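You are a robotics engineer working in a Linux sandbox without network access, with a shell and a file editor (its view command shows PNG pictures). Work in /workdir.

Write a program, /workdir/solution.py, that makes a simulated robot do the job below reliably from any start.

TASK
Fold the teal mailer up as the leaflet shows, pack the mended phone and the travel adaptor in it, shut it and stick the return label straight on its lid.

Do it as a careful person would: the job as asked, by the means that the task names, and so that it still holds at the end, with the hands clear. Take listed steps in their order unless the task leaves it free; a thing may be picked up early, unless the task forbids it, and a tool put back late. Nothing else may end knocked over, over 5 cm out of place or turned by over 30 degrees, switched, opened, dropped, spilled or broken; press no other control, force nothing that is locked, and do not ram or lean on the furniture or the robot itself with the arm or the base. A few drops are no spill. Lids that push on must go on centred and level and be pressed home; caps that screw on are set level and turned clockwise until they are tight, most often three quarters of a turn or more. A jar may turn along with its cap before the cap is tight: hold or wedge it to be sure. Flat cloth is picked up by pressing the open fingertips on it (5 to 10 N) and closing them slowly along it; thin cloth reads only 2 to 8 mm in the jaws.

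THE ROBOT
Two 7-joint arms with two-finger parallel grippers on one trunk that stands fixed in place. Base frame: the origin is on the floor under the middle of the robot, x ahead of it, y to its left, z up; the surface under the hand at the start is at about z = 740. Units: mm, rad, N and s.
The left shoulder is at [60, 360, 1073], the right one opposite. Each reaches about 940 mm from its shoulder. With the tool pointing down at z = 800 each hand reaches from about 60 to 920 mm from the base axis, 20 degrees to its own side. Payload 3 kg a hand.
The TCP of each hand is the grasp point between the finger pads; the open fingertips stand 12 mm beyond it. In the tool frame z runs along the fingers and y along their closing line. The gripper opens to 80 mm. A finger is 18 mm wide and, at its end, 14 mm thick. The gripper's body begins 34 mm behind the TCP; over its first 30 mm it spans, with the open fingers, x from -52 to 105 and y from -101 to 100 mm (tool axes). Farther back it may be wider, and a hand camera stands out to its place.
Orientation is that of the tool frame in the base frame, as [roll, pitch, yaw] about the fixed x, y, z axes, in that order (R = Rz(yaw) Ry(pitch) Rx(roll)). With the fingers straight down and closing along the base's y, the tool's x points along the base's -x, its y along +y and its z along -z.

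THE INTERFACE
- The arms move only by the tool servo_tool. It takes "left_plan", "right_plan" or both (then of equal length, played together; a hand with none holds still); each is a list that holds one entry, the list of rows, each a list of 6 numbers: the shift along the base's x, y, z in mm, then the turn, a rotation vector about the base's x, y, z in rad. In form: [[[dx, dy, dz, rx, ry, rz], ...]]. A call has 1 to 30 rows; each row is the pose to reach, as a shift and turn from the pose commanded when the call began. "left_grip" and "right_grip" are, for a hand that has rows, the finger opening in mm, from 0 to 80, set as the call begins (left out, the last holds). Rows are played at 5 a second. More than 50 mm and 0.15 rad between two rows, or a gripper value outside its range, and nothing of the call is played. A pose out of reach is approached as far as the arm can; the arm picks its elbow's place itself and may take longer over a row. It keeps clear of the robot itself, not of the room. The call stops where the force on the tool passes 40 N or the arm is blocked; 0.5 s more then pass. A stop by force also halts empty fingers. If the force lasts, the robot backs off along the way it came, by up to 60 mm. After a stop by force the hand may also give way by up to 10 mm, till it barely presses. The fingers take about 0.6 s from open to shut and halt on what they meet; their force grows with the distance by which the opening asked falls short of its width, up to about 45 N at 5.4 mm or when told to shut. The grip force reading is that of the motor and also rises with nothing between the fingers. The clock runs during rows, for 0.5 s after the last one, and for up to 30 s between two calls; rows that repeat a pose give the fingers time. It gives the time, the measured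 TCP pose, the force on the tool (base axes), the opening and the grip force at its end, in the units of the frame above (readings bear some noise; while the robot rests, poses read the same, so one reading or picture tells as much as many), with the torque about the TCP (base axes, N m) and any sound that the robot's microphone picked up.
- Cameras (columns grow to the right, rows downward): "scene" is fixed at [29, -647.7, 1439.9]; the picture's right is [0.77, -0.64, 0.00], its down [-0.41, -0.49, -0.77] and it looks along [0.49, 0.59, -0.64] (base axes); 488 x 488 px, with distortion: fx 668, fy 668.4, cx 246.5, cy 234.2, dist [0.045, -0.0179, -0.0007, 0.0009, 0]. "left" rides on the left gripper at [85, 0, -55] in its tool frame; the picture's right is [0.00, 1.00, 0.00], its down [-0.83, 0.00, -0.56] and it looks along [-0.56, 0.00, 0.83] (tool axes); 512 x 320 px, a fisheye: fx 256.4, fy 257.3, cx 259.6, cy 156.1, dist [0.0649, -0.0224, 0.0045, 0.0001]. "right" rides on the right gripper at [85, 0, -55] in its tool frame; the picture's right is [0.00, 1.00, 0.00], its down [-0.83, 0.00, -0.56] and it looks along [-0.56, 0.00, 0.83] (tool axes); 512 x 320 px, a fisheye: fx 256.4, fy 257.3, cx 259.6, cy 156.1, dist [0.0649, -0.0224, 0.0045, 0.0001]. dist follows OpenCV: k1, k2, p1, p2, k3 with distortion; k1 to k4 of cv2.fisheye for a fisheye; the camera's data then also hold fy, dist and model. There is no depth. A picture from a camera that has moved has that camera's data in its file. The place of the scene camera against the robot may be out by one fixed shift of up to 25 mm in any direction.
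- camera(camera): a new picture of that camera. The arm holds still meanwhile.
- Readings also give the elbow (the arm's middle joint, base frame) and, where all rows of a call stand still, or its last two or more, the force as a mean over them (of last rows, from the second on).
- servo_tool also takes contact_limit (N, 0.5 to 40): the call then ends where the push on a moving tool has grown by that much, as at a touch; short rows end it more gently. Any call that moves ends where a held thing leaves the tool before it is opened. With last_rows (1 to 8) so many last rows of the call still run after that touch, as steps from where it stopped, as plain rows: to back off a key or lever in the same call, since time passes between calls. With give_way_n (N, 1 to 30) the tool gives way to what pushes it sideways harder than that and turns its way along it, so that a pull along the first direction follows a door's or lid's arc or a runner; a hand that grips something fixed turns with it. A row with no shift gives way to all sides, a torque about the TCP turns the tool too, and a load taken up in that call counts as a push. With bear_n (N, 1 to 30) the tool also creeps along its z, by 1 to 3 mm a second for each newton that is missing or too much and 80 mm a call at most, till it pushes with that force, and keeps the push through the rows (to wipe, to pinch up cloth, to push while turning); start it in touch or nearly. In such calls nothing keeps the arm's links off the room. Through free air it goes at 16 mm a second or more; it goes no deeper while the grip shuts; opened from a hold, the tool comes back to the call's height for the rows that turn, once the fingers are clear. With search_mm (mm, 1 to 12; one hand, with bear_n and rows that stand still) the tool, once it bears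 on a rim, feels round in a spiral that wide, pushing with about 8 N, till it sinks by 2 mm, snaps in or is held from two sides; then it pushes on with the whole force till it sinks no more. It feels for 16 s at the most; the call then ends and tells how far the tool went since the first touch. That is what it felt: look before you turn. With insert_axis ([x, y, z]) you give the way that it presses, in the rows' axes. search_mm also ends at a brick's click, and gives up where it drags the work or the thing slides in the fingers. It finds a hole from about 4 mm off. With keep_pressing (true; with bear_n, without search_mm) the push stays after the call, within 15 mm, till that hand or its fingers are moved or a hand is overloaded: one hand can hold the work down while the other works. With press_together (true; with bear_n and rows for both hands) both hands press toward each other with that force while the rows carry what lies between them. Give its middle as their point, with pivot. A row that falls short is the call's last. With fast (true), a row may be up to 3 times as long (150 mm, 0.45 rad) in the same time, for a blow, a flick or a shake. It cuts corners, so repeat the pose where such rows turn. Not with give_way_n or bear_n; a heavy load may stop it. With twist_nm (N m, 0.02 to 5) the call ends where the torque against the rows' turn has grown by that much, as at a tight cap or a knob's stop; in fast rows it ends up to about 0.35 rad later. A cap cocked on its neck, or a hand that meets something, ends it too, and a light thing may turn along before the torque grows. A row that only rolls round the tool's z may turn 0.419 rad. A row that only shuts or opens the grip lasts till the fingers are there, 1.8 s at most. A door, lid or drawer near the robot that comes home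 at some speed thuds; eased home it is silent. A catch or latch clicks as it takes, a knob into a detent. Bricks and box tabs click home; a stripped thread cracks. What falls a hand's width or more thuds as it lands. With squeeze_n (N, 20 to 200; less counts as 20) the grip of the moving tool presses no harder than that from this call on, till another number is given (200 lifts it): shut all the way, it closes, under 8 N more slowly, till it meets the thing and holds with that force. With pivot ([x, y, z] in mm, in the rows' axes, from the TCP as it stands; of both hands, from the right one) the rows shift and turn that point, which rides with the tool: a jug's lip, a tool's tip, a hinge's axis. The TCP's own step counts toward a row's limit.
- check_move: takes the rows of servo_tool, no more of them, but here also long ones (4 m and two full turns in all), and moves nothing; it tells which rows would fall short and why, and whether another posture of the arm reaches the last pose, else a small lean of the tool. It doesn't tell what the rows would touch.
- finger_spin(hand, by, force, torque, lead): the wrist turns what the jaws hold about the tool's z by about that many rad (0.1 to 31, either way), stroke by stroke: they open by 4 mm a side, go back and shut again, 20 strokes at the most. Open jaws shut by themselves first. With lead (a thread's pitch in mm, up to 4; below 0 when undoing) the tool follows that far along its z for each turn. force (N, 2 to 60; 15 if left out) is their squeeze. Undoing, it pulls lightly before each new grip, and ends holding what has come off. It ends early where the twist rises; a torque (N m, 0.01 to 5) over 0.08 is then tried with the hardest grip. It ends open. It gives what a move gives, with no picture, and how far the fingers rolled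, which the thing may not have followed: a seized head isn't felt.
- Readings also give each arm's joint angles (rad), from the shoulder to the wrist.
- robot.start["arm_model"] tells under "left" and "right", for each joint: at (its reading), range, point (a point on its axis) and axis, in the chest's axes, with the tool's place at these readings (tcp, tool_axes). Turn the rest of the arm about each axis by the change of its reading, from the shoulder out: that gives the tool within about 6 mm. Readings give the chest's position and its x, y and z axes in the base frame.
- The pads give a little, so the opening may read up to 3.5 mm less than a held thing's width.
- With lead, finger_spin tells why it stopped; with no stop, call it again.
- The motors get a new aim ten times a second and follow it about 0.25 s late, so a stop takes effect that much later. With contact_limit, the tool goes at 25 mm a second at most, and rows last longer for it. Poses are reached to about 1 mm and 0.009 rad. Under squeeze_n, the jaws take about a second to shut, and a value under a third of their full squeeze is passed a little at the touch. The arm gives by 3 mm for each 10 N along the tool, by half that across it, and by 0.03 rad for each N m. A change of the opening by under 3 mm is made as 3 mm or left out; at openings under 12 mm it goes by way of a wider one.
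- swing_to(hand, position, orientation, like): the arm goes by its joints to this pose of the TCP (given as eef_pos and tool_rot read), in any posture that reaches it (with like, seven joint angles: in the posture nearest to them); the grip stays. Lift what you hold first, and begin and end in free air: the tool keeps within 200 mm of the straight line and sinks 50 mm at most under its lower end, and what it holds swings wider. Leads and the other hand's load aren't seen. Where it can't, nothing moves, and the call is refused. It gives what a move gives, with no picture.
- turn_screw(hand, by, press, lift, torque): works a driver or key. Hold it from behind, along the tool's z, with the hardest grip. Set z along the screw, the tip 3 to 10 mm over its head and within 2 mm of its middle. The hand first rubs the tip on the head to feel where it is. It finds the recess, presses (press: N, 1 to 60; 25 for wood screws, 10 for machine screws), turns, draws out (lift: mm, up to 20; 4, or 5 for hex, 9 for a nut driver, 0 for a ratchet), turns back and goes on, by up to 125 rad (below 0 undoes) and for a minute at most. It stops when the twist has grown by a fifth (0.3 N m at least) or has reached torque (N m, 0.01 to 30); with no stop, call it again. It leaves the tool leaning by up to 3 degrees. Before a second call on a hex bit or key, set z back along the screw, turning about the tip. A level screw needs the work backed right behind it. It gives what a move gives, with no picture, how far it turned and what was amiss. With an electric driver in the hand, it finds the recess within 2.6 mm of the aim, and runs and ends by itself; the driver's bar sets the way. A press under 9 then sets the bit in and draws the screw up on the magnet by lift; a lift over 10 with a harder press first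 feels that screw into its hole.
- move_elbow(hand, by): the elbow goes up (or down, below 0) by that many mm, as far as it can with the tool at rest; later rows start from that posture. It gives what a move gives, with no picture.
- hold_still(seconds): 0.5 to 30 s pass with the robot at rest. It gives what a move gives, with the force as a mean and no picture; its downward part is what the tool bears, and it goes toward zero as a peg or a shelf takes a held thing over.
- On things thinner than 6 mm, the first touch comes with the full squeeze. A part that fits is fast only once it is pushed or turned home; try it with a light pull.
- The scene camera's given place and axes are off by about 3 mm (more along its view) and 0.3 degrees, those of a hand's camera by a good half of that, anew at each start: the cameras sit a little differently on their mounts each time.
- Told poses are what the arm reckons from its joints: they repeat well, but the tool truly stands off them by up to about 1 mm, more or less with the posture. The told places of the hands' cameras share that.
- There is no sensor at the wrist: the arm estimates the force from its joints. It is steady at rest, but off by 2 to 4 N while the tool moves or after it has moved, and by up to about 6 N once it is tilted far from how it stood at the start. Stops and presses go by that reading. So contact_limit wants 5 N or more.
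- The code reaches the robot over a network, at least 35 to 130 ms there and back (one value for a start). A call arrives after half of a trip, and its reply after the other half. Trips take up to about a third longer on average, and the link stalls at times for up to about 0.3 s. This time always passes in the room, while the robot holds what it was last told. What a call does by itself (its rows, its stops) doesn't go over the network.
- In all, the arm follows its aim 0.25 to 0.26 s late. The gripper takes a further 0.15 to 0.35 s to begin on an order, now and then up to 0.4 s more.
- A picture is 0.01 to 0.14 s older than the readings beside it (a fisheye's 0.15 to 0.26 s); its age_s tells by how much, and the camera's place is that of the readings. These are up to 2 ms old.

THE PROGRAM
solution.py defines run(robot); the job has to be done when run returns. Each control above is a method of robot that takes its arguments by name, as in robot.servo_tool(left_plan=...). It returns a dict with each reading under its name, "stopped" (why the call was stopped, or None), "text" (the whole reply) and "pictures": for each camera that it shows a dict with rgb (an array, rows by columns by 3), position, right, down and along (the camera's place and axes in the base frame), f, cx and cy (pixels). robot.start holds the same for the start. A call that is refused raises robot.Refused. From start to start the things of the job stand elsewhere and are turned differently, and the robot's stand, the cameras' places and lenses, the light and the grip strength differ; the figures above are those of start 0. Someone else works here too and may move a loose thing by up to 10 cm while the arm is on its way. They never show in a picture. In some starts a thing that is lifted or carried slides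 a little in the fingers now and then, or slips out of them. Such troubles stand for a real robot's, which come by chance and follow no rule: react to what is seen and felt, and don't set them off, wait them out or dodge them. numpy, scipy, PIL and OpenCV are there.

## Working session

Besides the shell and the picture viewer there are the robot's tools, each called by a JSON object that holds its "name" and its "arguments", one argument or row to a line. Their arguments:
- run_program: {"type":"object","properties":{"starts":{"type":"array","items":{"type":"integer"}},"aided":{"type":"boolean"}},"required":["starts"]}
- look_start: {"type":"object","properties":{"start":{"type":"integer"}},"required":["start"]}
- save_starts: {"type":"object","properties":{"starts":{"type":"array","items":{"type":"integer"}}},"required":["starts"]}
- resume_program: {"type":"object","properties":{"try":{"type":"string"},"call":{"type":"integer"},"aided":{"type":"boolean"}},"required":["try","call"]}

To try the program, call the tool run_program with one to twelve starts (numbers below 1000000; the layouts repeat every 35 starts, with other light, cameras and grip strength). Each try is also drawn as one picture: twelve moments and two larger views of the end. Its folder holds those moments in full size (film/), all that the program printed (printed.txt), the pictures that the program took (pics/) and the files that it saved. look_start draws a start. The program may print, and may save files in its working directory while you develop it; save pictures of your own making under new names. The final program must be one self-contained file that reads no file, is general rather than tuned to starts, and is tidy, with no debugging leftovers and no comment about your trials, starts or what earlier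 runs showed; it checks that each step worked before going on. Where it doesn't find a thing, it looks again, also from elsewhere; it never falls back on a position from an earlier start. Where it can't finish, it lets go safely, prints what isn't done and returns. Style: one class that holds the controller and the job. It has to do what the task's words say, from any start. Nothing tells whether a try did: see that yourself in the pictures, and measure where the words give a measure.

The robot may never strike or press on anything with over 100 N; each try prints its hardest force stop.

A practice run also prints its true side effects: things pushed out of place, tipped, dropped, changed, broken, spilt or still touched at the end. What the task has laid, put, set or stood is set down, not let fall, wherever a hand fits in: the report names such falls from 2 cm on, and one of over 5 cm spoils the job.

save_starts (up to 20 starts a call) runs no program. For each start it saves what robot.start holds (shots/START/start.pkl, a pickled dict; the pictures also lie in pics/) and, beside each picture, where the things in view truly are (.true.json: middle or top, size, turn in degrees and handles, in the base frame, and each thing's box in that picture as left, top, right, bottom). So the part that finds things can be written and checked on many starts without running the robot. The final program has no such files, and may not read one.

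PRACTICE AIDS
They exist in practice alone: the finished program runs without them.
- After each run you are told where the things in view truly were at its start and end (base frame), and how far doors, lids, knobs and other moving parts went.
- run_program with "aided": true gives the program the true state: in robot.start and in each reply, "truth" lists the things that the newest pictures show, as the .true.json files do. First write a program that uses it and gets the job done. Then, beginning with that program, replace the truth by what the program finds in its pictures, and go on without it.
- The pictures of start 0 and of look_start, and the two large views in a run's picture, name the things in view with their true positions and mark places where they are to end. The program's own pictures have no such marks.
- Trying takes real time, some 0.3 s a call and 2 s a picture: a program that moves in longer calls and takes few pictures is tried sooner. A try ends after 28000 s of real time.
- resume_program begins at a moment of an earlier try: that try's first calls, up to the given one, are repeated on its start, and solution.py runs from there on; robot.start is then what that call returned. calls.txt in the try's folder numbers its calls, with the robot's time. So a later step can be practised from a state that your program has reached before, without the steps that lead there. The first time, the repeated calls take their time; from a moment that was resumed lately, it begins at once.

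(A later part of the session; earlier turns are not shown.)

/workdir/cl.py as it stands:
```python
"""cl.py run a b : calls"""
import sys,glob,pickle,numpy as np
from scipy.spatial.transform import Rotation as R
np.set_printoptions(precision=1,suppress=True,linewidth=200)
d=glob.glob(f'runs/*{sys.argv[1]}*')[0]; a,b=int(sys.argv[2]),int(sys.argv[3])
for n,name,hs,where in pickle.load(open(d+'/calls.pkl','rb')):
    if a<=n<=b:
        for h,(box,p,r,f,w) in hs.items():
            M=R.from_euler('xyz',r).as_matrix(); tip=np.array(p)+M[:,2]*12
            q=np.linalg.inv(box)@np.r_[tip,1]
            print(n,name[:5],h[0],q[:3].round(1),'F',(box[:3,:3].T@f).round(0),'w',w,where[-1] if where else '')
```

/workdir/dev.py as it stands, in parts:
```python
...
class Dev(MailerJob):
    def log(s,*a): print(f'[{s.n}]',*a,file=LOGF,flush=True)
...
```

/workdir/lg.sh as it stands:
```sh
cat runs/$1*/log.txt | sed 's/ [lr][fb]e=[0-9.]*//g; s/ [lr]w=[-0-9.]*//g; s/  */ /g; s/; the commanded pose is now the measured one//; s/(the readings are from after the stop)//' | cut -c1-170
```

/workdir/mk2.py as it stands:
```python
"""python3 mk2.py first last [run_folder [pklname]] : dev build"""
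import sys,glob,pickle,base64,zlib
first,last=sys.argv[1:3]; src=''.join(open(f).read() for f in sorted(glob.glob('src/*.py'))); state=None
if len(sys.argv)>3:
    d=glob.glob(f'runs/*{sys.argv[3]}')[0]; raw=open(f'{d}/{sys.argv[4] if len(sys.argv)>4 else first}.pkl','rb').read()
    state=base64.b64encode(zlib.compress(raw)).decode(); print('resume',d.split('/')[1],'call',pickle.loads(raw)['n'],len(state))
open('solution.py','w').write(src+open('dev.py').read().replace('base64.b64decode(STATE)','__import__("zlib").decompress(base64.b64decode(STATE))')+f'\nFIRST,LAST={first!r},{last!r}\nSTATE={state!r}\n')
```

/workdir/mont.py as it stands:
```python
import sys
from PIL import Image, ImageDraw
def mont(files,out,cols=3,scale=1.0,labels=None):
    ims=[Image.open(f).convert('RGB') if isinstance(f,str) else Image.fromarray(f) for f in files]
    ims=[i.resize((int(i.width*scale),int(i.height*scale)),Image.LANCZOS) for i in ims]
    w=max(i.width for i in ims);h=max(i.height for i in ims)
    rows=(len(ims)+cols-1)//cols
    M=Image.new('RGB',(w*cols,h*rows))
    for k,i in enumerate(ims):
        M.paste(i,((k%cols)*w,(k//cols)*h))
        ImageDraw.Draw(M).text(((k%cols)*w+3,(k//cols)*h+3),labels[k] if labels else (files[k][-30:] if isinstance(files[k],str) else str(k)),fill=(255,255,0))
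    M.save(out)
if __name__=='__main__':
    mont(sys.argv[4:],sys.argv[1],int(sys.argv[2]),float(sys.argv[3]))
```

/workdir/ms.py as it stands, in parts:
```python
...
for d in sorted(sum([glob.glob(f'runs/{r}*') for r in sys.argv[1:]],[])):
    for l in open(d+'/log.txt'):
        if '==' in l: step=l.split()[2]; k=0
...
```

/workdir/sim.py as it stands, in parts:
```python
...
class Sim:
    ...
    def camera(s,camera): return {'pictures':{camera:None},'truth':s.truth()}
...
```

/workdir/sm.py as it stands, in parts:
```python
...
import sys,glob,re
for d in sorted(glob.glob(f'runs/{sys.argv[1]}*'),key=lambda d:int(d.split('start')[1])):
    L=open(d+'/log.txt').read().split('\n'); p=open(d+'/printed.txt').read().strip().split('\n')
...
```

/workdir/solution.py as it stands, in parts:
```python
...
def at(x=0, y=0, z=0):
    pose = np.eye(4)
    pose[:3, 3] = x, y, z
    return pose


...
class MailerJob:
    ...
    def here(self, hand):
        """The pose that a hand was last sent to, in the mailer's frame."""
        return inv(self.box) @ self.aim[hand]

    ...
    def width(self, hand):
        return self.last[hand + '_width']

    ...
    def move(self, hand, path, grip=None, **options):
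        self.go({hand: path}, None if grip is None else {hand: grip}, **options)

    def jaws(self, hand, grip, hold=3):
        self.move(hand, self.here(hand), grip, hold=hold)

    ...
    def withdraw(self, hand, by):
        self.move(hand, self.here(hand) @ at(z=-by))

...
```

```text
truly, at the start (base frame, mm): teal mailer middle [545.0, 33.0, 741.0], turned -99.0 degrees; mended phone middle [655.0, 378.0, 748.0], turned 86.0 degrees; teal mailer inside top [549.0, 32.0, 743.0], turned -99.0 degrees; travel adaptor middle [496.0, 517.0, 751.0], turned 148.0 degrees; return label middle [546.0, -275.0, 815.0], turned -81.0 degrees; label feeder middle [596.0, -267.0, 777.0], turned -81.0 degrees; teal mailer right lid wing middle [692.0, -92.0, 741.0], turned to 0.0 degrees (shut 90.0, open 0.0); teal mailer right back ear middle [609.0, -86.0, 741.0], turned to 0.0 degrees (shut 90.0, open 0.0); teal mailer right wall top middle [521.0, -120.0, 741.0], turned to -0.0 degrees (shut 90.0, open 0.0); teal mailer right outer wall middle [526.0, -86.0, 741.0], turned to -0.0 degrees (shut 90.0, open 0.0); teal mailer right inner wall middle [516.0, -154.0, 741.0], turned to -0.0 degrees (shut 90.0, open 0.0); teal mailer lid middle [707.0, 7.0, 741.0], turned to -0.0 degrees (shut 90.0, open 0.0); teal mailer left inner wall middle [574.0, 219.0, 741.0], turned to -0.0 degrees (shut 90.0, open 0.0); teal mailer back wall middle [627.0, 20.0, 741.0], turned to -0.0 degrees (shut 90.0, open 0.0); teal mailer left wall top middle [569.0, 186.0, 741.0], turned to -0.0 degrees (shut 90.0, open 0.0); teal mailer tuck flap middle [784.0, -5.0, 741.0], turned to -0.0 degrees (shut 90.0, open 0.0)
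truly, at the end (base frame, mm): teal mailer middle [487.0, 228.0, 792.0], turned -106.0 degrees; teal mailer inside top [490.0, 227.0, 788.0], turned -106.0 degrees; return label middle [546.0, -275.0, 815.0], turned -81.0 degrees; teal mailer front wall middle [507.0, 222.0, 849.0], turned to 89.2 degrees (shut 90.0, open 0.0); teal mailer right wall top middle [524.0, 129.0, 804.0], turned to 88.5 degrees (shut 90.0, open 0.0); teal mailer right inner wall middle [496.0, 140.0, 798.0], turned to 90.9 degrees (shut 90.0, open 0.0); teal mailer right outer wall middle [493.0, 134.0, 798.0], turned to 89.6 degrees (shut 90.0, open 0.0); label feeder middle [596.0, -267.0, 777.0], turned -81.0 degrees; teal mailer left wall top middle [570.0, 293.0, 804.0], turned to 90.0 degrees (shut 90.0, open 0.0); teal mailer left inner wall middle [540.0, 297.0, 798.0], turned to 89.4 degrees (shut 90.0, open 0.0); teal mailer left outer wall middle [541.0, 304.0, 798.0], turned to 89.5 degrees (shut 90.0, open 0.0); teal mailer right lid wing middle [587.0, 124.0, 771.0], turned to 102.1 degrees (shut 90.0, open 0.0); teal mailer back wall middle [527.0, 216.0, 747.0], turned to 89.6 degrees (shut 90.0, open 0.0); teal mailer left back ear middle [545.0, 300.0, 769.0], turned to 89.4 degrees (shut 90.0, open 0.0); teal mailer lid middle [605.0, 194.0, 749.0], turned to -15.9 degrees (shut 90.0, open 0.0); teal mailer left lid wing middle [627.0, 268.0, 772.0], turned to 90.6 degrees (shut 90.0, open 0.0)
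truly, parts that move: teal mailer right lid wing turns from 90 (shut) to 0 (open) degrees: 0 at the start, -16.3 to 172 on the way, 102.1 at the end; teal mailer right back ear turns from 90 (shut) to 0 (open) degrees: 0 at the start, -0.6 to 141.2 on the way, 89.4 at the end; teal mailer right wall top turns from 90 (shut) to 0 (open) degrees: -0 at the start, -0 to 89 on the way, 88.5 at the end; teal mailer right outer wall turns from 90 (shut) to 0 (open) degrees: -0 at the start, -1.4 to 90.4 on the way, 89.6 at the end; teal mailer right inner wall turns from 90 (shut) to 0 (open) degrees: -0 at the start, -0 to 112.4 on the way, 90.9 at the end; teal mailer lid turns from 90 (shut) to 0 (open) degrees: -0 at the start, -45 to 3.8 on the way, -15.9 at the end; teal mailer left inner wall turns from 90 (shut) to 0 (open) degrees: -0 at the start, -0 to 111.8 on the way, 89.4 at the end; teal mailer back wall turns from 90 (shut) to 0 (open) degrees: -0 at the start, -0.3 to 137.1 on the way, 89.6 at the end
Trouble while trying to shut the lid: the mailer does not look as it should
Trouble while trying to shut the lid: the mailer does not look as it should
Trouble while trying to shut the lid: the mailer does not look as it should
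Not done: shut the lid, stick the label on

start 22: the program ran to its end; ended at 990 s after 591 calls; force stops 2, the hardest at 40 N; side effects: ret label does not stay where it was left; picture: runs/123_start22/film.png
truly, at the start (base frame, mm): teal mailer middle [492.0, -27.0, 741.0], turned -78.0 degrees; mended phone middle [698.0, 176.0, 748.0], turned -167.0 degrees; teal mailer inside top [496.0, -26.0, 743.0], turned -78.0 degrees; travel adaptor middle [561.0, 293.0, 751.0], turned 45.0 degrees; return label middle [519.0, -379.0, 815.0], turned -78.0 degrees; teal mailer left back ear middle [550.0, 95.0, 741.0], turned to 0.0 degrees (shut 90.0, open 0.0); teal mailer left inner wall middle [454.0, 158.0, 741.0], turned to -0.0 degrees (shut 90.0, open 0.0); teal mailer left lid wing middle [633.0, 105.0, 741.0], turned to 0.0 degrees (shut 90.0, open 0.0); teal mailer left wall top middle [461.0, 125.0, 741.0], turned to -0.0 degrees (shut 90.0, open 0.0); teal mailer left outer wall middle [468.0, 91.0, 741.0], turned to -0.0 degrees (shut 90.0, open 0.0); label feeder middle [569.0, -369.0, 777.0], turned -78.0 degrees; teal mailer right inner wall middle [531.0, -212.0, 741.0], turned to -0.0 degrees (shut 90.0, open 0.0); teal mailer right back ear middle [594.0, -115.0, 741.0], turned to 0.0 degrees (shut 90.0, open 0.0); teal mailer right wall top middle [524.0, -178.0, 741.0], turned to -0.0 degrees (shut 90.0, open 0.0); teal mailer right lid wing middle [674.0, -91.0, 741.0], turned to 0.0 degrees (shut 90.0, open 0.0); teal mailer right outer wall middle [517.0, -144.0, 741.0], turned to -0.0 degrees (shut 90.0, open 0.0)
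truly, at the end (base frame, mm): return label middle [555.0, -55.0, 1015.0], turned 105.0 degrees; teal mailer left wall top middle [528.0, 167.0, 805.0], turned to 89.6 degrees (shut 90.0, open 0.0); teal mailer left lid wing middle [529.0, 159.0, 779.0], turned to 89.2 degrees (shut 90.0, open 0.0); teal mailer left outer wall middle [528.0, 170.0, 773.0], turned to 89.6 degrees (shut 90.0, open 0.0); teal mailer left inner wall middle [528.0, 163.0, 774.0], turned to 89.8 degrees (shut 90.0, open 0.0); teal mailer lid middle [526.0, 82.0, 802.0], turned to 91.5 degrees (shut 90.0, open 0.0); teal mailer back wall middle [577.0, 81.0, 773.0], turned to 91.2 degrees (shut 90.0, open 0.0); teal mailer front wall middle [474.0, 83.0, 773.0], turned to 89.2 degrees (shut 90.0, open 0.0); teal mailer right wall top middle [524.0, -3.0, 804.0], turned to 90.9 degrees (shut 90.0, open 0.0); teal mailer right lid wing middle [526.0, 5.0, 779.0], turned to 90.1 degrees (shut 90.0, open 0.0); teal mailer right inner wall middle [524.0, 1.0, 774.0], turned to 88.5 degrees (shut 90.0, open 0.0); teal mailer right outer wall middle [524.0, -7.0, 773.0], turned to 89.6 degrees (shut 90.0, open 0.0); label feeder middle [569.0, -369.0, 777.0], turned -78.0 degrees
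truly, parts that move: teal mailer left back ear turns from 90 (shut) to 0 (open) degrees: 0 at the start, 0 to 140.2 on the way, 89.5 at the end; teal mailer left inner wall turns from 90 (shut) to 0 (open) degrees: -0 at the start, -0.2 to 109.3 on the way, 89.8 at the end; teal mailer left lid wing turns from 90 (shut) to 0 (open) degrees: 0 at the start, -15.9 to 172 on the way, 89.2 at the end; teal mailer left wall top turns from 90 (shut) to 0 (open) degrees: -0 at the start, -0 to 99.5 on the way, 89.6 at the end; teal mailer left outer wall turns from 90 (shut) to 0 (open) degrees: -0 at the start, -0 to 90.3 on the way, 89.6 at the end; teal mailer right inner wall turns from 90 (shut) to 0 (open) degrees: -0 at the start, -0 to 99.9 on the way, 88.5 at the end; teal mailer right back ear turns from 90 (shut) to 0 (open) degrees: 0 at the start, -1.5 to 142.6 on the way, 89.5 at the end; teal mailer right wall top turns from 90 (shut) to 0 (open) degrees: -0 at the start, -0 to 99.2 on the way, 90.9 at the end
Trouble while trying to stick the label on: a pose is out of reach
Trouble while trying to stick the label on: the label is not to be seen
Trouble while trying to stick the label on: the label is not to be seen
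Not done: stick the label on
```

```bash
cd /workdir; cat > tr.py <<'E'
"""tr.py run : troubles with context"""
import sys,glob,re
for d in sorted(glob.glob(f'runs/{sys.argv[1]}*'),key=lambda d:int(d.split('start')[1])):
    L=open(d+'/log.txt').read().split('\n'); k=[i for i,l in enumerate(L) if 'TROUBLE' in l]
    if not k: continue
    print('---',d[5:])
    for i in k[:int(sys.argv[2]) if len(sys.argv)>2 else 1]:
        for l in L[max(i-2,0):i+2]:
            l=re.sub(r' \(the readings.*measured one| approached as far as the arm can:|the force on the tool passed its limit| \(1 is at the shoulder\)','',l); print(l[:230])
E
python3 tr.py 123
```

```text
--- 123_start0
[102] == fold_front 134 195
[109] # ["right hand out of reach, row 4 (row 4: the arm would meet the robot's body; short by 3.0 mm and 0.0 rad)"]
[109] TROUBLE a pose is out of reach ['fold_front:1114', 'move:275', 'go:271']
[113] state (0.9 -1.6 -0.4) l[-62.1  10.3   7.2] F20 w0 r[  50.3 -124.    -5.4] F0 w44
--- 123_start4
[117] == fold_back 172 267
[135] # ['stopped in row 11 (right hand):  at 42 N']
[135] TROUBLE stopped in row 11 (right hand):  at 42 N ['fold_back:1154', 'move:275', 'go:271']
[139] state F=30.8 b=74.4 (-2.8 -10.1 1.0) l[-261.    85.5  227.6] F1 w0 r[ 58.9   5.9 142.6] F2 w3
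--- 123_start8
[253] == roll_right 445 995
[262] # ['stopped in row 1 (right hand):  at 40 N']
[262] TROUBLE stopped in row 1 (right hand):  at 40 N ['roll_right:1315', 'roll_side:1269', 'pinch_wall:1275']
[266] state F=91.1 lfe=78.7 lbe=79.7 rfe=89.8 rbe=89.8 ro=90.3 rt=65.1 ri=114.8 (-1.1 -1.3 -0.3) l[-74.2 -28.   51.7] F5 w46 r[ 85.8 -10.   23. ] F2 w9
--- 123_start9
[84] == fold_front 116 171
[93] # ['stopped in row 1 (left hand):  at 40 N']
[93] TROUBLE stopped in row 1 (left hand):  at 40 N ['fold_front:1116', 'jaws:278', 'move:275']
[97] state F=48.2 (-0.7 -2.3 -0.6) l[-61.9  11.2   8.2] F2 w0 r[ 49.  -71.8  28.8] F1 w3
--- 123_start14
[479] label 1.00 (-0.4 0.8 -0.1) [ 458.8 -389.9]
[480] # ["right hand out of reach, row 1 (row 1: the arm would meet the robot's body; short by 9.0 mm and 0.0 rad)"]
[480] TROUBLE a pose is out of reach ['take_label:1529', 'move:275', 'go:271']
[484] state F=89.2 b=91.2 l=91.5 K=88.1 lw=90.7 lo=89.6 lt=89.3 li=90.0 rfe=89.4 ro=89.6 rt=86.2 ri=93.1 (0.1 0.3 -0.0)old l[-264.3    7.3  228.3] F1 w28 r[434.1 -93.2 114.7] F2 w26
--- 123_start17
[340] == open_lid 606 1374
[341] # ['stopped (right hand):  at 42 N']
[341] TROUBLE stopped (right hand):  at 42 N ['open_lid:1344', 'reach:373']
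[345] state F=89.4 lfe=89.4 lw=-3.8 lo=89.6 lt=90.9 li=88.4 rfe=89.4 rbe=89.4 ro=89.6 rt=90.0 ri=89.3 (-3.8 -6.3 3.3) l[-52.9 -22.4 160.8] F2 w80 r[ 60.8 -50.5  45.1] F2 w3
--- 123_start18
[440] == shut_lid 805 1898
[457] # ['stopped in row 4 (right hand):  at 50 N']
[457] TROUBLE stopped in row 4 (right hand):  at 50 N ['shut_lid:1497', 'move:275', 'go:271']
[461] state F=88.3 b=91.0 l=61.9 K=105.1 lfe=89.4 lw=91.3 lt=90.2 rfe=89.4 rw=90.0 ro=89.6 rt=84.0 ri=95.3 (-1.3 9.9 2.6) l[-247.1    4.7  228.3] F2 w28 r[ 13.5 -42.   80. ] F2 w62
--- 123_start22
[519] refused swing_to it found no way there; nothing moved
[520] # ['right hand out of reach, row 3 (row 3: joint 5, 7 at its end; short by 46.0 mm and 0.035 rad)']
[520] TROUBLE a pose is out of reach ['stick_label:1569', 'reach:375', 'move:275']
[524] state F=89.2 b=91.2 l=91.5 K=88.1 lw=89.2 lo=89.6 lt=89.6 li=89.8 rfe=89.4 ro=89.6 rt=90.9 ri=88.5 (-2.4 -2.5 -0.1)old l[-258.1   10.8  227.7] F1 w28 r[344.7 -24.4 200.7] F2 w0
--- 123_start33
[393] # ['heard: thud']
[394] measure False 0.37 [0.0, 0.0, 0.37] (130.2 82.1 16.1) -> (130.2 82.1 16.1)
[394] TROUBLE the mailer does not look as it should ['hold_side:1434', 'look:1034']
[398] state F=89.2 b=89.6 l=-15.9 lbe=89.4 lw=90.6 lo=89.5 lt=90.0 li=89.4 rw=102.1 ro=89.6 rt=88.5 ri=90.9 (130.2 82.1 16.1) l[-101.4  -10.8  248.2] F3 w80 r[339.9   9.9 228.2] F1 w79
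```

```bash
cd /workdir && sed -n '1154p;1497p' solution.py; python3 cl.py 123_start4 126 135 | cut -c1-80; python3 cl.py 119_start4 120 130 | grep 'fold_back' | tail -4| cut -c1-80;  python3 cl.py 123_start33 380 393 | cut -c1-80; python3 cl.py 123_start18 448 457 | cut -c1-80; f(){ ls runs/123_start$1/pics/*$2.png | sed -n "$3"; }; python3 mont.py v/m.png 3 1 $(f 4 scene '2p') $(f 18 scene '2p') $(f 33 scene '2p') $(for n in 4 18; do ls runs/123_start$n/pics/*.png | grep -A2 scene | sed -n '6,7p'; done)
```

```text
        self.move(hand, [grip(130, 4), grip(115, 12), grip(100, 20), grip(85, 29, 0, 3)] + down[:4],
        self.move(hand, [press(78), press(86)], step=4)
126 servo l [-36.3 195.3   6.3] F [ 2. -5. 18.] w 0.0 pin:1050
127 servo r [ 61.4 103.5 141.5] F [ 5.  2. 27.] w 3.5 fold_back:1146
128 servo l [-36.6 195.2  19.7] F [2. 1. 0.] w 0.0 fold_back:1147
129 servo l [-176.9  225.6  119.5] F [3. 0. 0.] w 0.0 fold_back:1148
130 servo l [-176.6  225.   198.8] F [ 3.  1. -1.] w 0.0 rise:288
131 swing l [-259.5  109.3  228.7] F [-0.  2.  2.] w 0.0 reach:366
132 servo l [-260.   110.4  228.1] F [1. 1. 1.] w 0.0 reach:375
133 servo r [ 60.2 183.9  94.9] F [ 0. -1.  7.] w 2.8 fold_back:1150
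135 servo r [ 58.9   5.9 142.6] F [-2.  1.  0.] w 2.8 fold_back:1154
120 servo l [-177.1  225.6  119.2] F [1. 1. 0.] w 0.0 fold_back:1095
124 servo r [ 59.9 183.9  92.5] F [-0. -0.  7.] w 3.0 fold_back:1097
126 servo r [ 59.5 -26.5 105.3] F [-1.  2.  2.] w 3.0 fold_back:1101
127 servo r [59.2 24.3 37.6] F [-2.  2.  6.] w 3.0 fold_back:1104
380 servo r [340.3   9.7 227.8] F [-1. -1.  0.] w 79.4 reach:375
381 servo l [-32.8 -51.6  41.4] F [ 0. -1. -0.] w 13.9 release:1078
382 servo l [-32.9 -51.4  41.4] F [-0.  0. -1.] w 2.5 release:1078
383 servo l [-33.  -51.5  41.6] F [-1. -2.  1.] w 30.4 release:1078
384 servo l [-33.1 -92.1 110.6] F [-1.  1. -2.] w 30.6 let_go:1084
385 servo l [-32.5 -91.6 196.5] F [-2. -1. -2.] w 30.6 rise:288
386 swing l [-117.    15.2  227.4] F [ 0. -0. -3.] w 30.6 reach:366
387 servo l [-116.5   14.5  228. ] F [-1. -1. -5.] w 79.8 reach:375
389 swing l [-132.1   50.1  267.3] F [ 0. -2. -5.] w 80.0 reach:366
390 servo l [-132.2   49.4  268.7] F [ 0. -1. -3.] w 79.8 reach:375
392 swing l [-102.1   -9.6  248.8] F [-2. -1. -0.] w 80.0 reach:366
393 servo l [-101.4  -10.8  248.2] F [-3.  0.  1.] w 80.0 reach:375
448 servo l [-155.1  -73.6  101.4] F [ 2. -1. -2.] w 27.5 shut_lid:1489
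449 servo l [-155.6  -73.8  198.8] F [ 0.  1. -1.] w 27.5 rise:288
450 swing l [-245.7    4.2  227.6] F [-1. -0. -1.] w 27.5 reach:366
451 servo l [-247.1    4.4  228.5] F [-0.  0. -0.] w 27.5 reach:375
452 servo r [ 13.8   0.6 123.5] F [1. 1. 2.] w 38.5 shut_lid:1493
453 servo r [ 14.7 -14.7 101.9] F [0. 1. 3.] w 38.5 shut_lid:1493
454 servo r [ 14.6 -21.3  87.1] F [-1.  1.  2.] w 38.5 shut_lid:1493
455 servo r [ 14.8 -30.6  82.3] F [0. 2. 2.] w 49.9 shut_lid:1495
456 servo r [ 14.5 -37.3  81.8] F [ 2.  5. 18.] w 61.2 shut_lid:1496
457 servo r [ 13.5 -42.   80. ] F [-1.  0.  2.] w 61.8 shut_lid:1497
```

View /workdir/v/m.png

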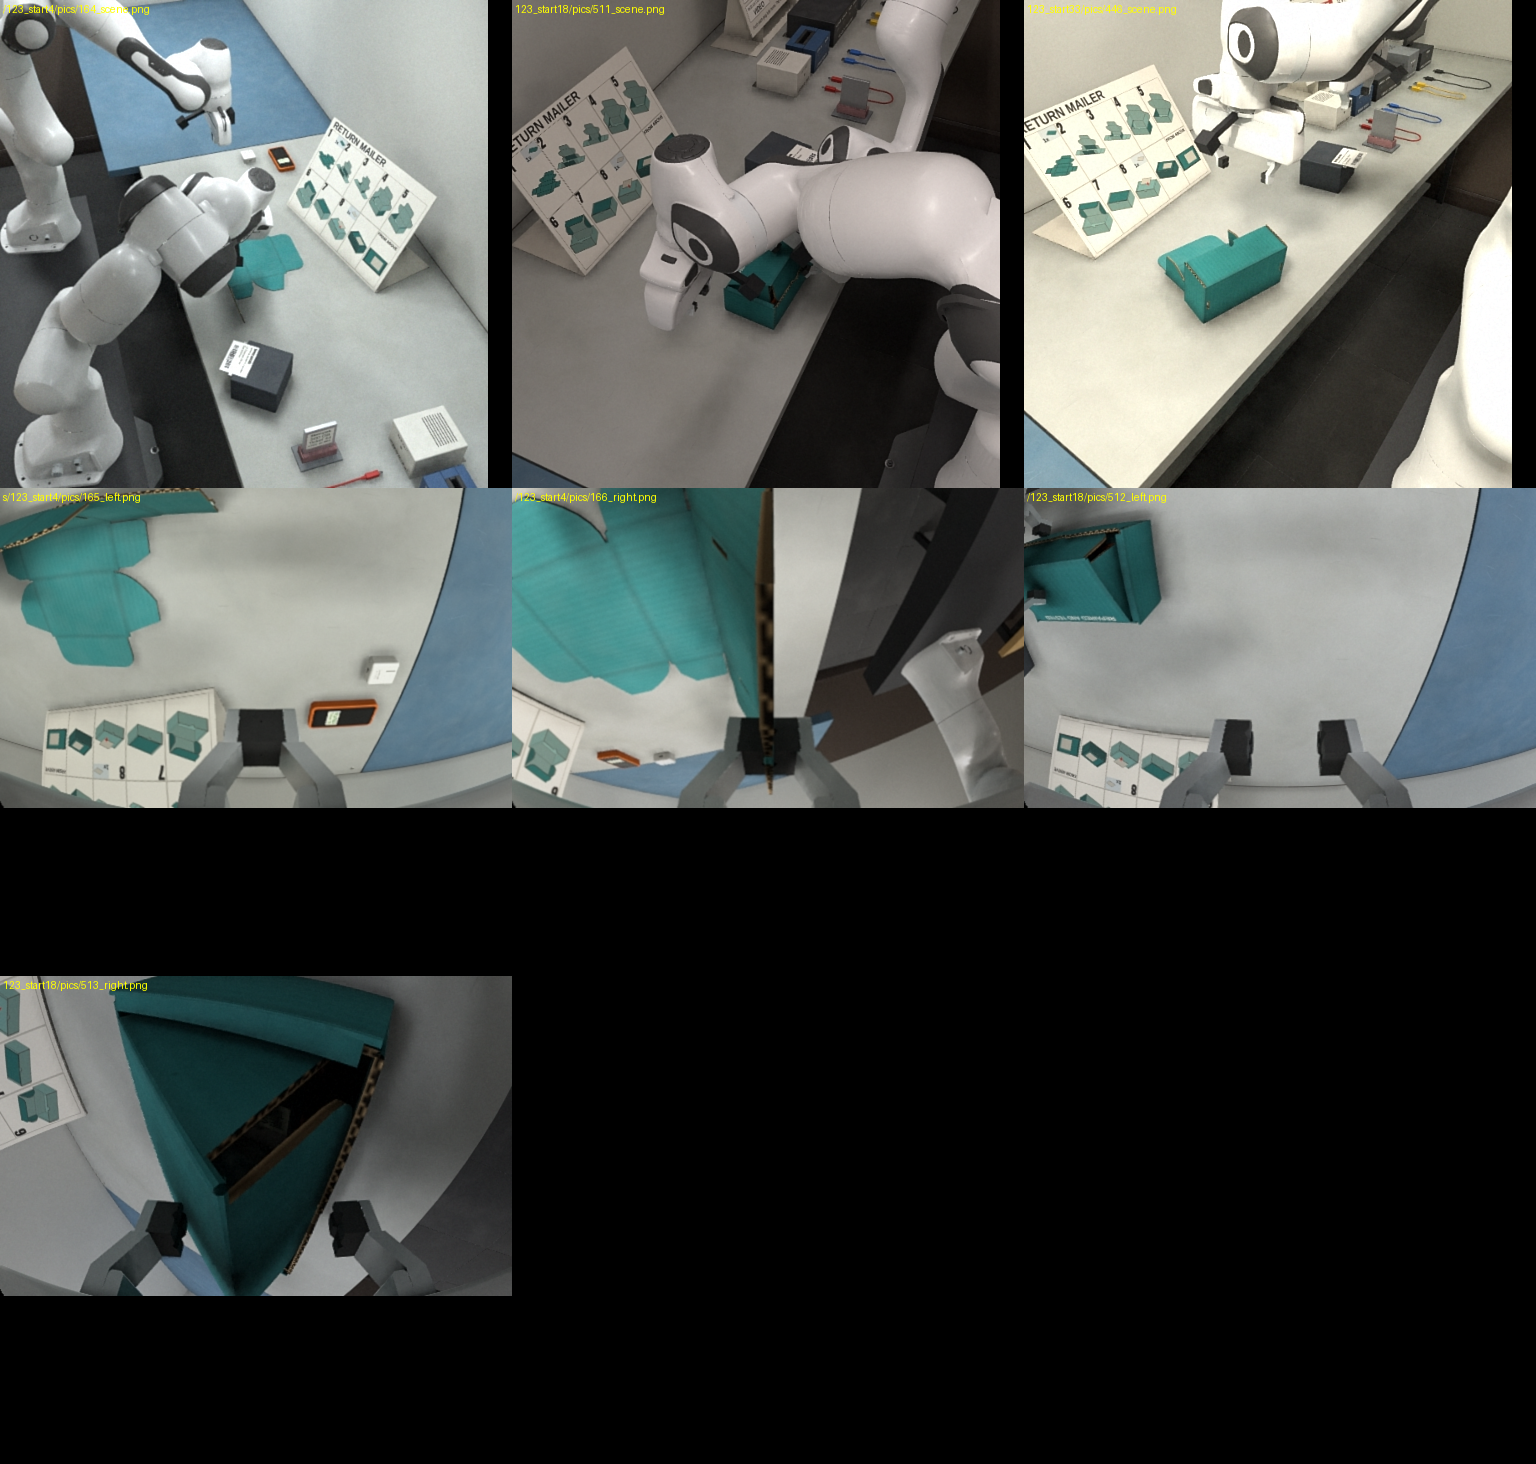

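```bash
cd /workdir && sh lg.sh 123_start33 | grep -A12 'right_wing' | cut -c1-150; sh lg.sh 123_start18 | grep -A8 'right_wing' | cut -c1-150; sh lg.sh 123_start4 | grep -B3 -A2 '== fold_back' | cut -c1-150; python3 cl.py 123_start4 118 125 | cut -c1-80
```

```text
[351] == right_wing 680 1677
[362] measure True 0.90 [0.9, 0.9] (1.6 -0.2 -0.1) -> (1.6 -0.3 -0.1) lid=-22/-22
[378] measure True 0.88 [0.7, 0.88, 0.71] (2.6 -0.3 -0.1) -> (-0.2 -0.0 0.1)
[378] == hold_side 732 1790
[388] measure False 0.13 [0.04, 0.04, 0.13] (94.8 -29.0 0.1) -> (94.8 -29.0 0.1)
[391] measure False 0.06 [0.05, 0.05, 0.06] (110.8 -68.0 0.1) -> (110.8 -68.0 0.1)
[393] # ['heard: thud']
[394] measure False 0.37 [0.0, 0.0, 0.37] (130.2 82.1 16.1) -> (130.2 82.1 16.1)
[394] TROUBLE the mailer does not look as it should ['hold_side:1434', 'look:1034']
[398] state F=89.2 b=89.6 l=-15.9 lo=89.5 lt=90.0 li=89.4 ro=89.6 rt=88.5 ri=90.9 (130.2 82.1 16.1) l[-101.4 -10.8 248.2] F3 w80 r[339.9 9.9 228.2] F1
[398] recover
[405] measure False 0.13 [0.13] (130.2 82.1 16.1) -> (130.2 82.1 16.1) front=90/89 back=90/90 lid=-20/-16 left back ear=90/89 left wing=90/91 left out
[408] measure False 0.29 [0.29] (130.2 82.1 16.1) -> (130.2 82.1 16.1) front=90/89 back=90/90 lid=-20/-16 left back ear=90/89 left wing=90/91 left out
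[381] == right_wing 692 1655
[392] measure True 0.90 [0.9, 0.9] (0.8 1.3 0.1) -> (1.4 1.2 -0.1) lid=-21/-22
[408] measure True 0.90 [0.73, 0.9, 0.72] (2.4 0.2 -0.1) -> (-2.3 0.1 -0.5) right top=90/84 right inner=90/95
[408] == hold_side 741 1759
[418] measure True 0.92 [0.92, 0.92] (-2.3 0.1 -0.5) -> (1.2 1.9 -0.4) lid=-20/-20
[428] == fold_flap 776 1817
[440] == shut_lid 805 1898
[457] # ['stopped in row 4 (right hand): the force on the tool passed its limit at 50 N ']
[457] TROUBLE stopped in row 4 (right hand): the force on the tool passed its limit at 50 N  ['shut_lid:1497', 'move:275', 'go:271']
[111] # ['heard: thud']
[114] measure False 0.98 [0.04, 0.04, 0.98] (-14.1 44.6 -4.3) -> (-1.3 0.2 -0.5) front=52/52
[117] measure True 0.98 [0.98, 0.98] (-1.3 0.2 -0.5) -> (-1.8 0.2 -0.6)
[117] == fold_back 172 267
[135] # ['stopped in row 11 (right hand): the force on the tool passed its limit at 42 N ']
[135] TROUBLE stopped in row 11 (right hand): the force on the tool passed its limit at 42 N  ['fold_back:1154', 'move:275', 'go:271']
118 swing r [ 60.  -66.5 199.2] F [-1.  2.  1.] w 79.8 reach:366
119 servo r [ 59.9 -66.9  86.2] F [-1.  1.  2.] w 65.8 reach:375
120 servo r [ 60.1 -67.3  31.3] F [-2.  2.  3.] w 65.8 hold_front:1069
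121 servo r [ 58.5 -48.2  45.1] F [-2.  5. 23.] w 3.0 hold_front:1070
122 servo r [ 40.6 -62.1  45.1] F [ 7.  4. 20.] w 3.0 fold_back:1143
123 swing l [-36.5 195.7 199.2] F [ 2.  0. -0.] w 0.0 reach:366
124 servo l [-36.6 195.6  11.4] F [2. 1. 1.] w 0.0 reach:375
125 servo l [-36.3 195.3   6.4] F [ 2. -3. 15.] w 0.0 pin:1048
```

```bash
cd /workdir && python3 cl.py 123_start4 101 113 | cut -c1-80; grep -c thud runs/12[0-3]*/log.txt runs/119*/log.txt | grep -v ':0'; grep -n -i 'cling\|stick' job*.py | head -5
```

```text
101 swing l [-258.8  112.5  227.9] F [ 1. -0.  0.] w 0.0 reach:366
102 servo l [-258.4  113.3  227.8] F [0. 1. 1.] w 0.0 reach:375
103 servo r [ 49.7 -32.2  30.3] F [-0. -0.  2.] w 2.8 fold_front:1119
104 servo r [ 50.2 -57.9  36.1] F [ 1.  2. -1.] w 2.5 fold_front:1120
105 servo r [50.3 -7.4 35.4] F [ 0. -1.  1.] w 2.5 fold_front:1121
106 servo r [ 50.3 -65.3  33. ] F [-0.  1.  1.] w 2.5 fold_front:1123
107 servo r [ 50.2 -65.3  32.8] F [-1.  1. -0.] w 14.5 release:1078
108 servo r [ 50.2 -65.4  32.7] F [-1.  1.  1.] w 2.5 release:1078
109 servo r [ 50.2 -65.4  32.8] F [-1.  1.  1.] w 30.2 release:1078
110 servo r [ 50.3 -90.1  87.4] F [ 1.  2. -1.] w 30.5 withdraw:284
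111 servo r [ 50.1 -90.2 198.1] F [ 0.  1. -1.] w 30.5 rise:288
112 swing r [116.5  15.1 227.7] F [-1. -1. -1.] w 30.5 reach:366
113 servo r [116.6  14.6 228.7] F [-0.  2. -1.] w 79.8 reach:375
runs/123_start33/log.txt:1
runs/123_start4/log.txt:1
job.py:189:    def stick(s):
job.py:204:STAGES=['setup','front','rear','earsL','swap','earsR','scoop','swap2','vee','roll','latch','seat','unvee','hold2','scoopL','rollL','latchL','seatL','open_lid','phone','adaptor','wingL','trimL','swap3','wingR','hold_side','trimR','flap','tuck','shut','take','stick']
job_s11.py:189:    def stick(s):
job_s11.py:204:STAGES=['setup','front','rear','earsL','swap','earsR','scoop','swap2','vee','roll','latch','seat','unvee','hold2','scoopL','rollL','latchL','seatL','open_lid','phone','adaptor','wingL','trimL','swap3','wingR','hold_side','trimR','flap','tuck','shut','take','stick']
```

```bash
cd /workdir && cat > exp.py <<'E'

def experiment(s):
    h='right'; s.box=s.box@at(y=50)
    def T(tag):
        s.robot.camera(camera='right'); t=s.th['teal mailer']; s.log(tag,s.width(h),s.last[h+'_grasp_force'],t['centre'],t['yaw'],s.th['teal mailer front wall']['now'],s.th['teal mailer front wall']['centre'])
    T('held')
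    for g in (14,0,30,60,12,30):
        s.jaws(h,g); T(g)
    s.withdraw(h,15); T('back')
E
python3 mk2.py experiment experiment 123_start4 fold_front && cat exp.py >> solution.py
```

```text
resume 123_start4 call 90 262120
```

{"name": "resume_program", "arguments": {
  "try": "123_start4",
  "call": 106,
  "aided": true
}}

```text
start 4: the program ran to its end; ended at 171 s after 15 calls; force stops 0; side effects: ret box front is still touched; picture: runs/124_start4/film.png
truly, at the start (base frame, mm): teal mailer middle [480.0, 81.0, 741.0], turned -129.0 degrees; mended phone middle [618.0, 473.0, 748.0], turned 143.0 degrees; teal mailer inside top [483.0, 79.0, 743.0], turned -129.0 degrees; travel adaptor middle [518.0, 350.0, 751.0], turned -72.0 degrees; return label middle [418.0, -293.0, 815.0], turned -128.0 degrees; teal mailer left inner wall middle [598.0, 229.0, 741.0], turned to -0.0 degrees (shut 90.0, open 0.0); teal mailer left front ear middle [483.0, 216.0, 741.0], turned to -0.0 degrees (shut 90.0, open 0.0); teal mailer left wall top middle [576.0, 202.0, 741.0], turned to -0.0 degrees (shut 90.0, open 0.0); teal mailer left outer wall middle [555.0, 175.0, 741.0], turned to -0.0 degrees (shut 90.0, open 0.0); teal mailer right lid wing middle [546.0, -99.0, 741.0], turned to 0.0 degrees (shut 90.0, open 0.0); teal mailer right back ear middle [476.0, -54.0, 741.0], turned to 0.0 degrees (shut 90.0, open 0.0); teal mailer lid middle [608.0, -21.0, 741.0], turned to -0.0 degrees (shut 90.0, open 0.0); label feeder middle [457.0, -324.0, 777.0], turned -128.0 degrees; teal mailer tuck flap middle [669.0, -70.0, 741.0], turned to -0.0 degrees (shut 90.0, open 0.0); teal mailer back wall middle [545.0, 30.0, 741.0], turned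 to -0.0 degrees (shut 90.0, open 0.0); teal mailer left back ear middle [611.0, 115.0, 741.0], turned to 0.0 degrees (shut 90.0, open 0.0)
truly, at the end (base frame, mm): teal mailer middle [469.0, 78.0, 751.0], turned -89.0 degrees; mended phone middle [800.0, 487.0, 748.0], turned 0.0 degrees; teal mailer inside top [473.0, 78.0, 752.0], turned -89.0 degrees; travel adaptor middle [698.0, 528.0, 751.0], turned 0.0 degrees; return label middle [418.0, -293.0, 815.0], turned -128.0 degrees; teal mailer front wall middle [400.0, 77.0, 779.0], turned to 54.1 degrees (shut 90.0, open 0.0); teal mailer right front ear middle [402.0, -30.0, 778.0], turned to 1.0 degrees (shut 90.0, open 0.0); teal mailer right outer wall middle [470.0, -42.0, 751.0], turned to 0.1 degrees (shut 90.0, open 0.0); teal mailer right wall top middle [470.0, -77.0, 751.0], turned to -0.1 degrees (shut 90.0, open 0.0); teal mailer left front ear middle [400.0, 185.0, 778.0], turned to 0.9 degrees (shut 90.0, open 0.0); teal mailer right inner wall middle [471.0, -111.0, 751.0], turned to -0.1 degrees (shut 90.0, open 0.0); teal mailer back wall middle [552.0, 79.0, 748.0], turned to 0.2 degrees (shut 90.0, open 0.0); teal mailer right back ear middle [551.0, -29.0, 748.0], turned to 0.8 degrees (shut 90.0, open 0.0); teal mailer left outer wall middle [468.0, 198.0, 751.0], turned to -0.0 degrees (shut 90.0, open 0.0); teal mailer left wall top middle [467.0, 233.0, 751.0], turned to 0.0 degrees (shut 90.0, open 0.0); teal mailer left back ear middle [549.0, 186.0, 748.0], turned to 1.1 degrees (shut 90.0, open 0.0)
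truly, parts that move: teal mailer left inner wall turns from 90 (shut) to 0 (open) degrees: -0 at the start, -0 to -0 on the way, 0 at the end; teal mailer left front ear turns from 90 (shut) to 0 (open) degrees: -0 at the start, -0 to 3.3 on the way, 0.9 at the end; teal mailer left wall top turns from 90 (shut) to 0 (open) degrees: -0 at the start, -0 to -0 on the way, 0 at the end; teal mailer left outer wall turns from 90 (shut) to 0 (open) degrees: -0 at the start, -0 to 4.9 on the way, -0 at the end; teal mailer right lid wing turns from 90 (shut) to 0 (open) degrees: 0 at the start, 0 to 0 on the way, 0 at the end; teal mailer right back ear turns from 90 (shut) to 0 (open) degrees: 0 at the start, 0 to 0.9 on the way, 0.8 at the end; teal mailer lid turns from 90 (shut) to 0 (open) degrees: -0 at the start, -0 to 0.1 on the way, 0.1 at the end; teal mailer tuck flap turns from 90 (shut) to 0 (open) degrees: -0 at the start, -0 to -0 on the way, 0 at the end
The mailer is folded, packed, shut and labelled.
```

```bash
cd /workdir && sh lg.sh 124; python3 - <<'E'
import glob,cv2,numpy as np
fs=sorted(glob.glob('runs/124*/pics/*right.png'))[-8:]
ims=[cv2.resize(cv2.imread(f)[150:320,130:390],None,fx=1.5,fy=1.5) for f in fs]
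cv2.imwrite('v/m.png',np.vstack([np.hstack(ims[:4]),np.hstack(ims[4:8])]))
E
```

```text
[91] held 2.5 40.0 [481.0, 78.0, 742.0] -89.0 65.4 [416.0, 77.0, 770.0]
[93] 14 14.5 0.1 [485.0, 78.0, 743.0] -89.0 65.7 [421.0, 77.0, 772.0]
[95] 0 2.5 40.2 [481.0, 78.0, 742.0] -89.0 64.9 [416.0, 77.0, 770.0]
[97] 30 30.2 0.1 [477.0, 78.0, 742.0] -89.0 53.5 [407.0, 77.0, 767.0]
[99] 60 60.2 0.1 [470.0, 78.0, 742.0] -89.0 44.0 [396.0, 77.0, 763.0]
[101] 12 12.0 0.1 [483.0, 78.0, 743.0] -89.0 54.9 [414.0, 77.0, 770.0]
[103] 30 30.0 0.1 [477.0, 78.0, 742.0] -89.0 53.8 [407.0, 77.0, 767.0]
[105] back 30.0 0.0 [469.0, 78.0, 751.0] -89.0 54.1 [400.0, 77.0, 779.0]
```

View /workdir/v/m.png

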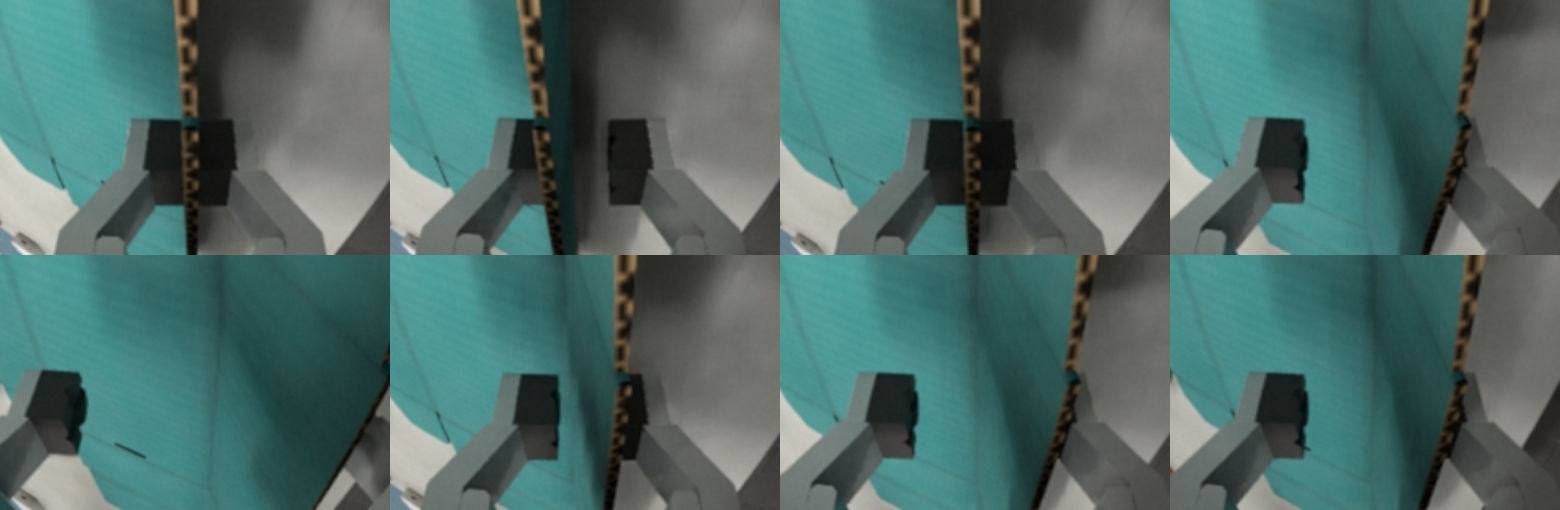

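```bash
cd /workdir && cat > exp.py <<'E'

def experiment(s):
    h='right'; P=s.here(h)
    def J(g,**k): s.move(h,P,g,hold=4,**k); return '%.1f/%.0f'%(s.width(h),s.last[h+'_grasp_force'])
    def check(tag,*a):
        J(24); s.move(h,P@at(z=-10),step=5); s.robot.camera(camera='right'); t=s.th['teal mailer']
        s.log(tag,*a,'CLING' if t['centre'][2]>744 else 'free',t['centre'],s.th['teal mailer front wall']['now']); s.move(h,P,step=5)
    for k in range(3):
        a=J(0,squeeze_n=200); check('plain',a)
        for g in (1,2,2.6):
            a=J(0,squeeze_n=200); J(14); check('second',a,g,J(g))
        a=J(0,squeeze_n=200); J(14); check('second20',a,J(0,squeeze_n=20))
        a=J(0,squeeze_n=200); check('relax20',a,J(0,squeeze_n=20))
        a=J(0,squeeze_n=20); check('only20',a)
        a=J(1.5,squeeze_n=200); check('only1.5',a)
E
python3 mk2.py experiment experiment 123_start4 fold_front && cat exp.py >> solution.py
```

```text
resume 123_start4 call 90 262120
```

{"name": "resume_program", "arguments": {
  "try": "123_start4",
  "call": 106,
  "aided": true
}}

```text
start 4: the program ran to its end; ended at 367 s after 149 calls; force stops 0; side effects: none; picture: runs/125_start4/film.png
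truly, at the start (base frame, mm): teal mailer middle [480.0, 81.0, 741.0], turned -129.0 degrees; mended phone middle [618.0, 473.0, 748.0], turned 143.0 degrees; teal mailer inside top [483.0, 79.0, 743.0], turned -129.0 degrees; travel adaptor middle [518.0, 350.0, 751.0], turned -72.0 degrees; return label middle [418.0, -293.0, 815.0], turned -128.0 degrees; teal mailer left inner wall middle [598.0, 229.0, 741.0], turned to -0.0 degrees (shut 90.0, open 0.0); teal mailer left front ear middle [483.0, 216.0, 741.0], turned to -0.0 degrees (shut 90.0, open 0.0); teal mailer left wall top middle [576.0, 202.0, 741.0], turned to -0.0 degrees (shut 90.0, open 0.0); teal mailer left outer wall middle [555.0, 175.0, 741.0], turned to -0.0 degrees (shut 90.0, open 0.0); teal mailer right lid wing middle [546.0, -99.0, 741.0], turned to 0.0 degrees (shut 90.0, open 0.0); teal mailer right back ear middle [476.0, -54.0, 741.0], turned to 0.0 degrees (shut 90.0, open 0.0); teal mailer lid middle [608.0, -21.0, 741.0], turned to -0.0 degrees (shut 90.0, open 0.0); label feeder middle [457.0, -324.0, 777.0], turned -128.0 degrees; teal mailer tuck flap middle [669.0, -70.0, 741.0], turned to -0.0 degrees (shut 90.0, open 0.0); teal mailer back wall middle [545.0, 30.0, 741.0], turned to -0.0 degrees (shut 90.0, open 0.0); teal mailer left back ear middle [611.0, 115.0, 741.0], turned to 0.0 degrees (shut 90.0, open 0.0)
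truly, at the end (base frame, mm): teal mailer middle [481.0, 79.0, 741.0], turned -89.0 degrees; mended phone middle [800.0, 487.0, 748.0], turned 0.0 degrees; teal mailer inside top [485.0, 79.0, 743.0], turned -89.0 degrees; travel adaptor middle [698.0, 528.0, 751.0], turned 0.0 degrees; return label middle [418.0, -293.0, 815.0], turned -128.0 degrees; teal mailer front wall middle [414.0, 78.0, 769.0], turned to 61.5 degrees (shut 90.0, open 0.0); teal mailer right front ear middle [417.0, -30.0, 768.0], turned to 0.9 degrees (shut 90.0, open 0.0); teal mailer right outer wall middle [483.0, -41.0, 742.0], turned to 0.1 degrees (shut 90.0, open 0.0); teal mailer right wall top middle [483.0, -76.0, 742.0], turned to -0.1 degrees (shut 90.0, open 0.0); teal mailer left front ear middle [414.0, 185.0, 768.0], turned to 0.9 degrees (shut 90.0, open 0.0); teal mailer right inner wall middle [484.0, -110.0, 742.0], turned to -0.0 degrees (shut 90.0, open 0.0); teal mailer back wall middle [564.0, 80.0, 742.0], turned to 0.0 degrees (shut 90.0, open 0.0); teal mailer right back ear middle [564.0, -27.0, 742.0], turned to 0.7 degrees (shut 90.0, open 0.0); teal mailer left outer wall middle [479.0, 199.0, 742.0], turned to 0.0 degrees (shut 90.0, open 0.0); teal mailer left wall top middle [478.0, 234.0, 742.0], turned to -0.0 degrees (shut 90.0, open 0.0); teal mailer left back ear middle [561.0, 188.0, 742.0], turned to 0.9 degrees (shut 90.0, open 0.0)
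truly, parts that move: teal mailer left inner wall turns from 90 (shut) to 0 (open) degrees: -0 at the start, -0 to -0 on the way, -0 at the end; teal mailer left front ear turns from 90 (shut) to 0 (open) degrees: -0 at the start, -0 to 0.9 on the way, 0.9 at the end; teal mailer left wall top turns from 90 (shut) to 0 (open) degrees: -0 at the start, -0.1 to -0 on the way, -0 at the end; teal mailer left outer wall turns from 90 (shut) to 0 (open) degrees: -0 at the start, -0 to 0.2 on the way, 0 at the end; teal mailer right lid wing turns from 90 (shut) to 0 (open) degrees: 0 at the start, 0 to 0 on the way, 0 at the end; teal mailer right back ear turns from 90 (shut) to 0 (open) degrees: 0 at the start, 0 to 0.8 on the way, 0.7 at the end; teal mailer lid turns from 90 (shut) to 0 (open) degrees: -0 at the start, -0 to -0 on the way, -0 at the end; teal mailer tuck flap turns from 90 (shut) to 0 (open) degrees: -0 at the start, -0 to -0 on the way, -0 at the end
The mailer is folded, packed, shut and labelled.
```

```bash
cd /workdir && sh lg.sh 125
```

```text
[94] plain 2.5/40 free [480.0, 78.0, 742.0] 61.5
[101] second 2.5/40 1 2.8/40 free [481.0, 78.0, 741.0] 61.5
[108] second 2.8/40 2 3.0/6 free [481.0, 78.0, 742.0] 61.5
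[115] second 2.8/40 2.6 3.5/0 free [481.0, 78.0, 742.0] 61.5
[122] second20 2.8/40 3.0/20 free [480.0, 78.0, 742.0] 61.5
[128] relax20 2.8/40 3.0/20 free [480.0, 78.0, 742.0] 61.5
[133] only20 2.8/20 CLING [475.0, 79.0, 748.0] 54.3
[138] only1.5 2.8/40 CLING [474.0, 78.0, 747.0] 56.1
[143] plain 2.5/40 free [482.0, 78.0, 742.0] 54.5
[150] second 2.8/40 1 2.8/40 free [483.0, 78.0, 742.0] 61.5
[157] second 2.8/40 2 3.0/6 free [481.0, 79.0, 742.0] 61.5
[164] second 2.8/40 2.6 3.2/0 free [481.0, 79.0, 742.0] 61.5
[171] second20 2.8/40 3.0/21 free [481.0, 79.0, 742.0] 61.5
[177] relax20 2.5/40 2.5/20 CLING [485.0, 79.0, 752.0] 64.5
[182] only20 2.5/20 CLING [485.0, 79.0, 752.0] 64.0
[187] only1.5 2.8/40 free [483.0, 79.0, 742.0] 61.5
[192] plain 2.8/40 free [481.0, 79.0, 742.0] 61.5
[199] second 2.8/40 1 2.5/39 free [480.0, 79.0, 742.0] 61.5
[206] second 2.8/40 2 3.0/5 free [480.0, 79.0, 742.0] 61.3
[210] # ['stopped in row 3 (right hand): the held thing left the tool']
[211] # ['stopped in row 3 (right hand): the held thing left the tool']
[215] second 2.8/40 2.6 2.8/39 free [481.0, 79.0, 742.0] 61.5
[222] second20 2.5/39 3.0/20 free [481.0, 79.0, 742.0] 61.5
[228] relax20 2.8/40 3.0/21 free [481.0, 79.0, 741.0] 61.5
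[233] only20 3.0/20 free [481.0, 79.0, 742.0] 61.5
[238] only1.5 2.8/40 free [481.0, 79.0, 741.0] 61.5
```

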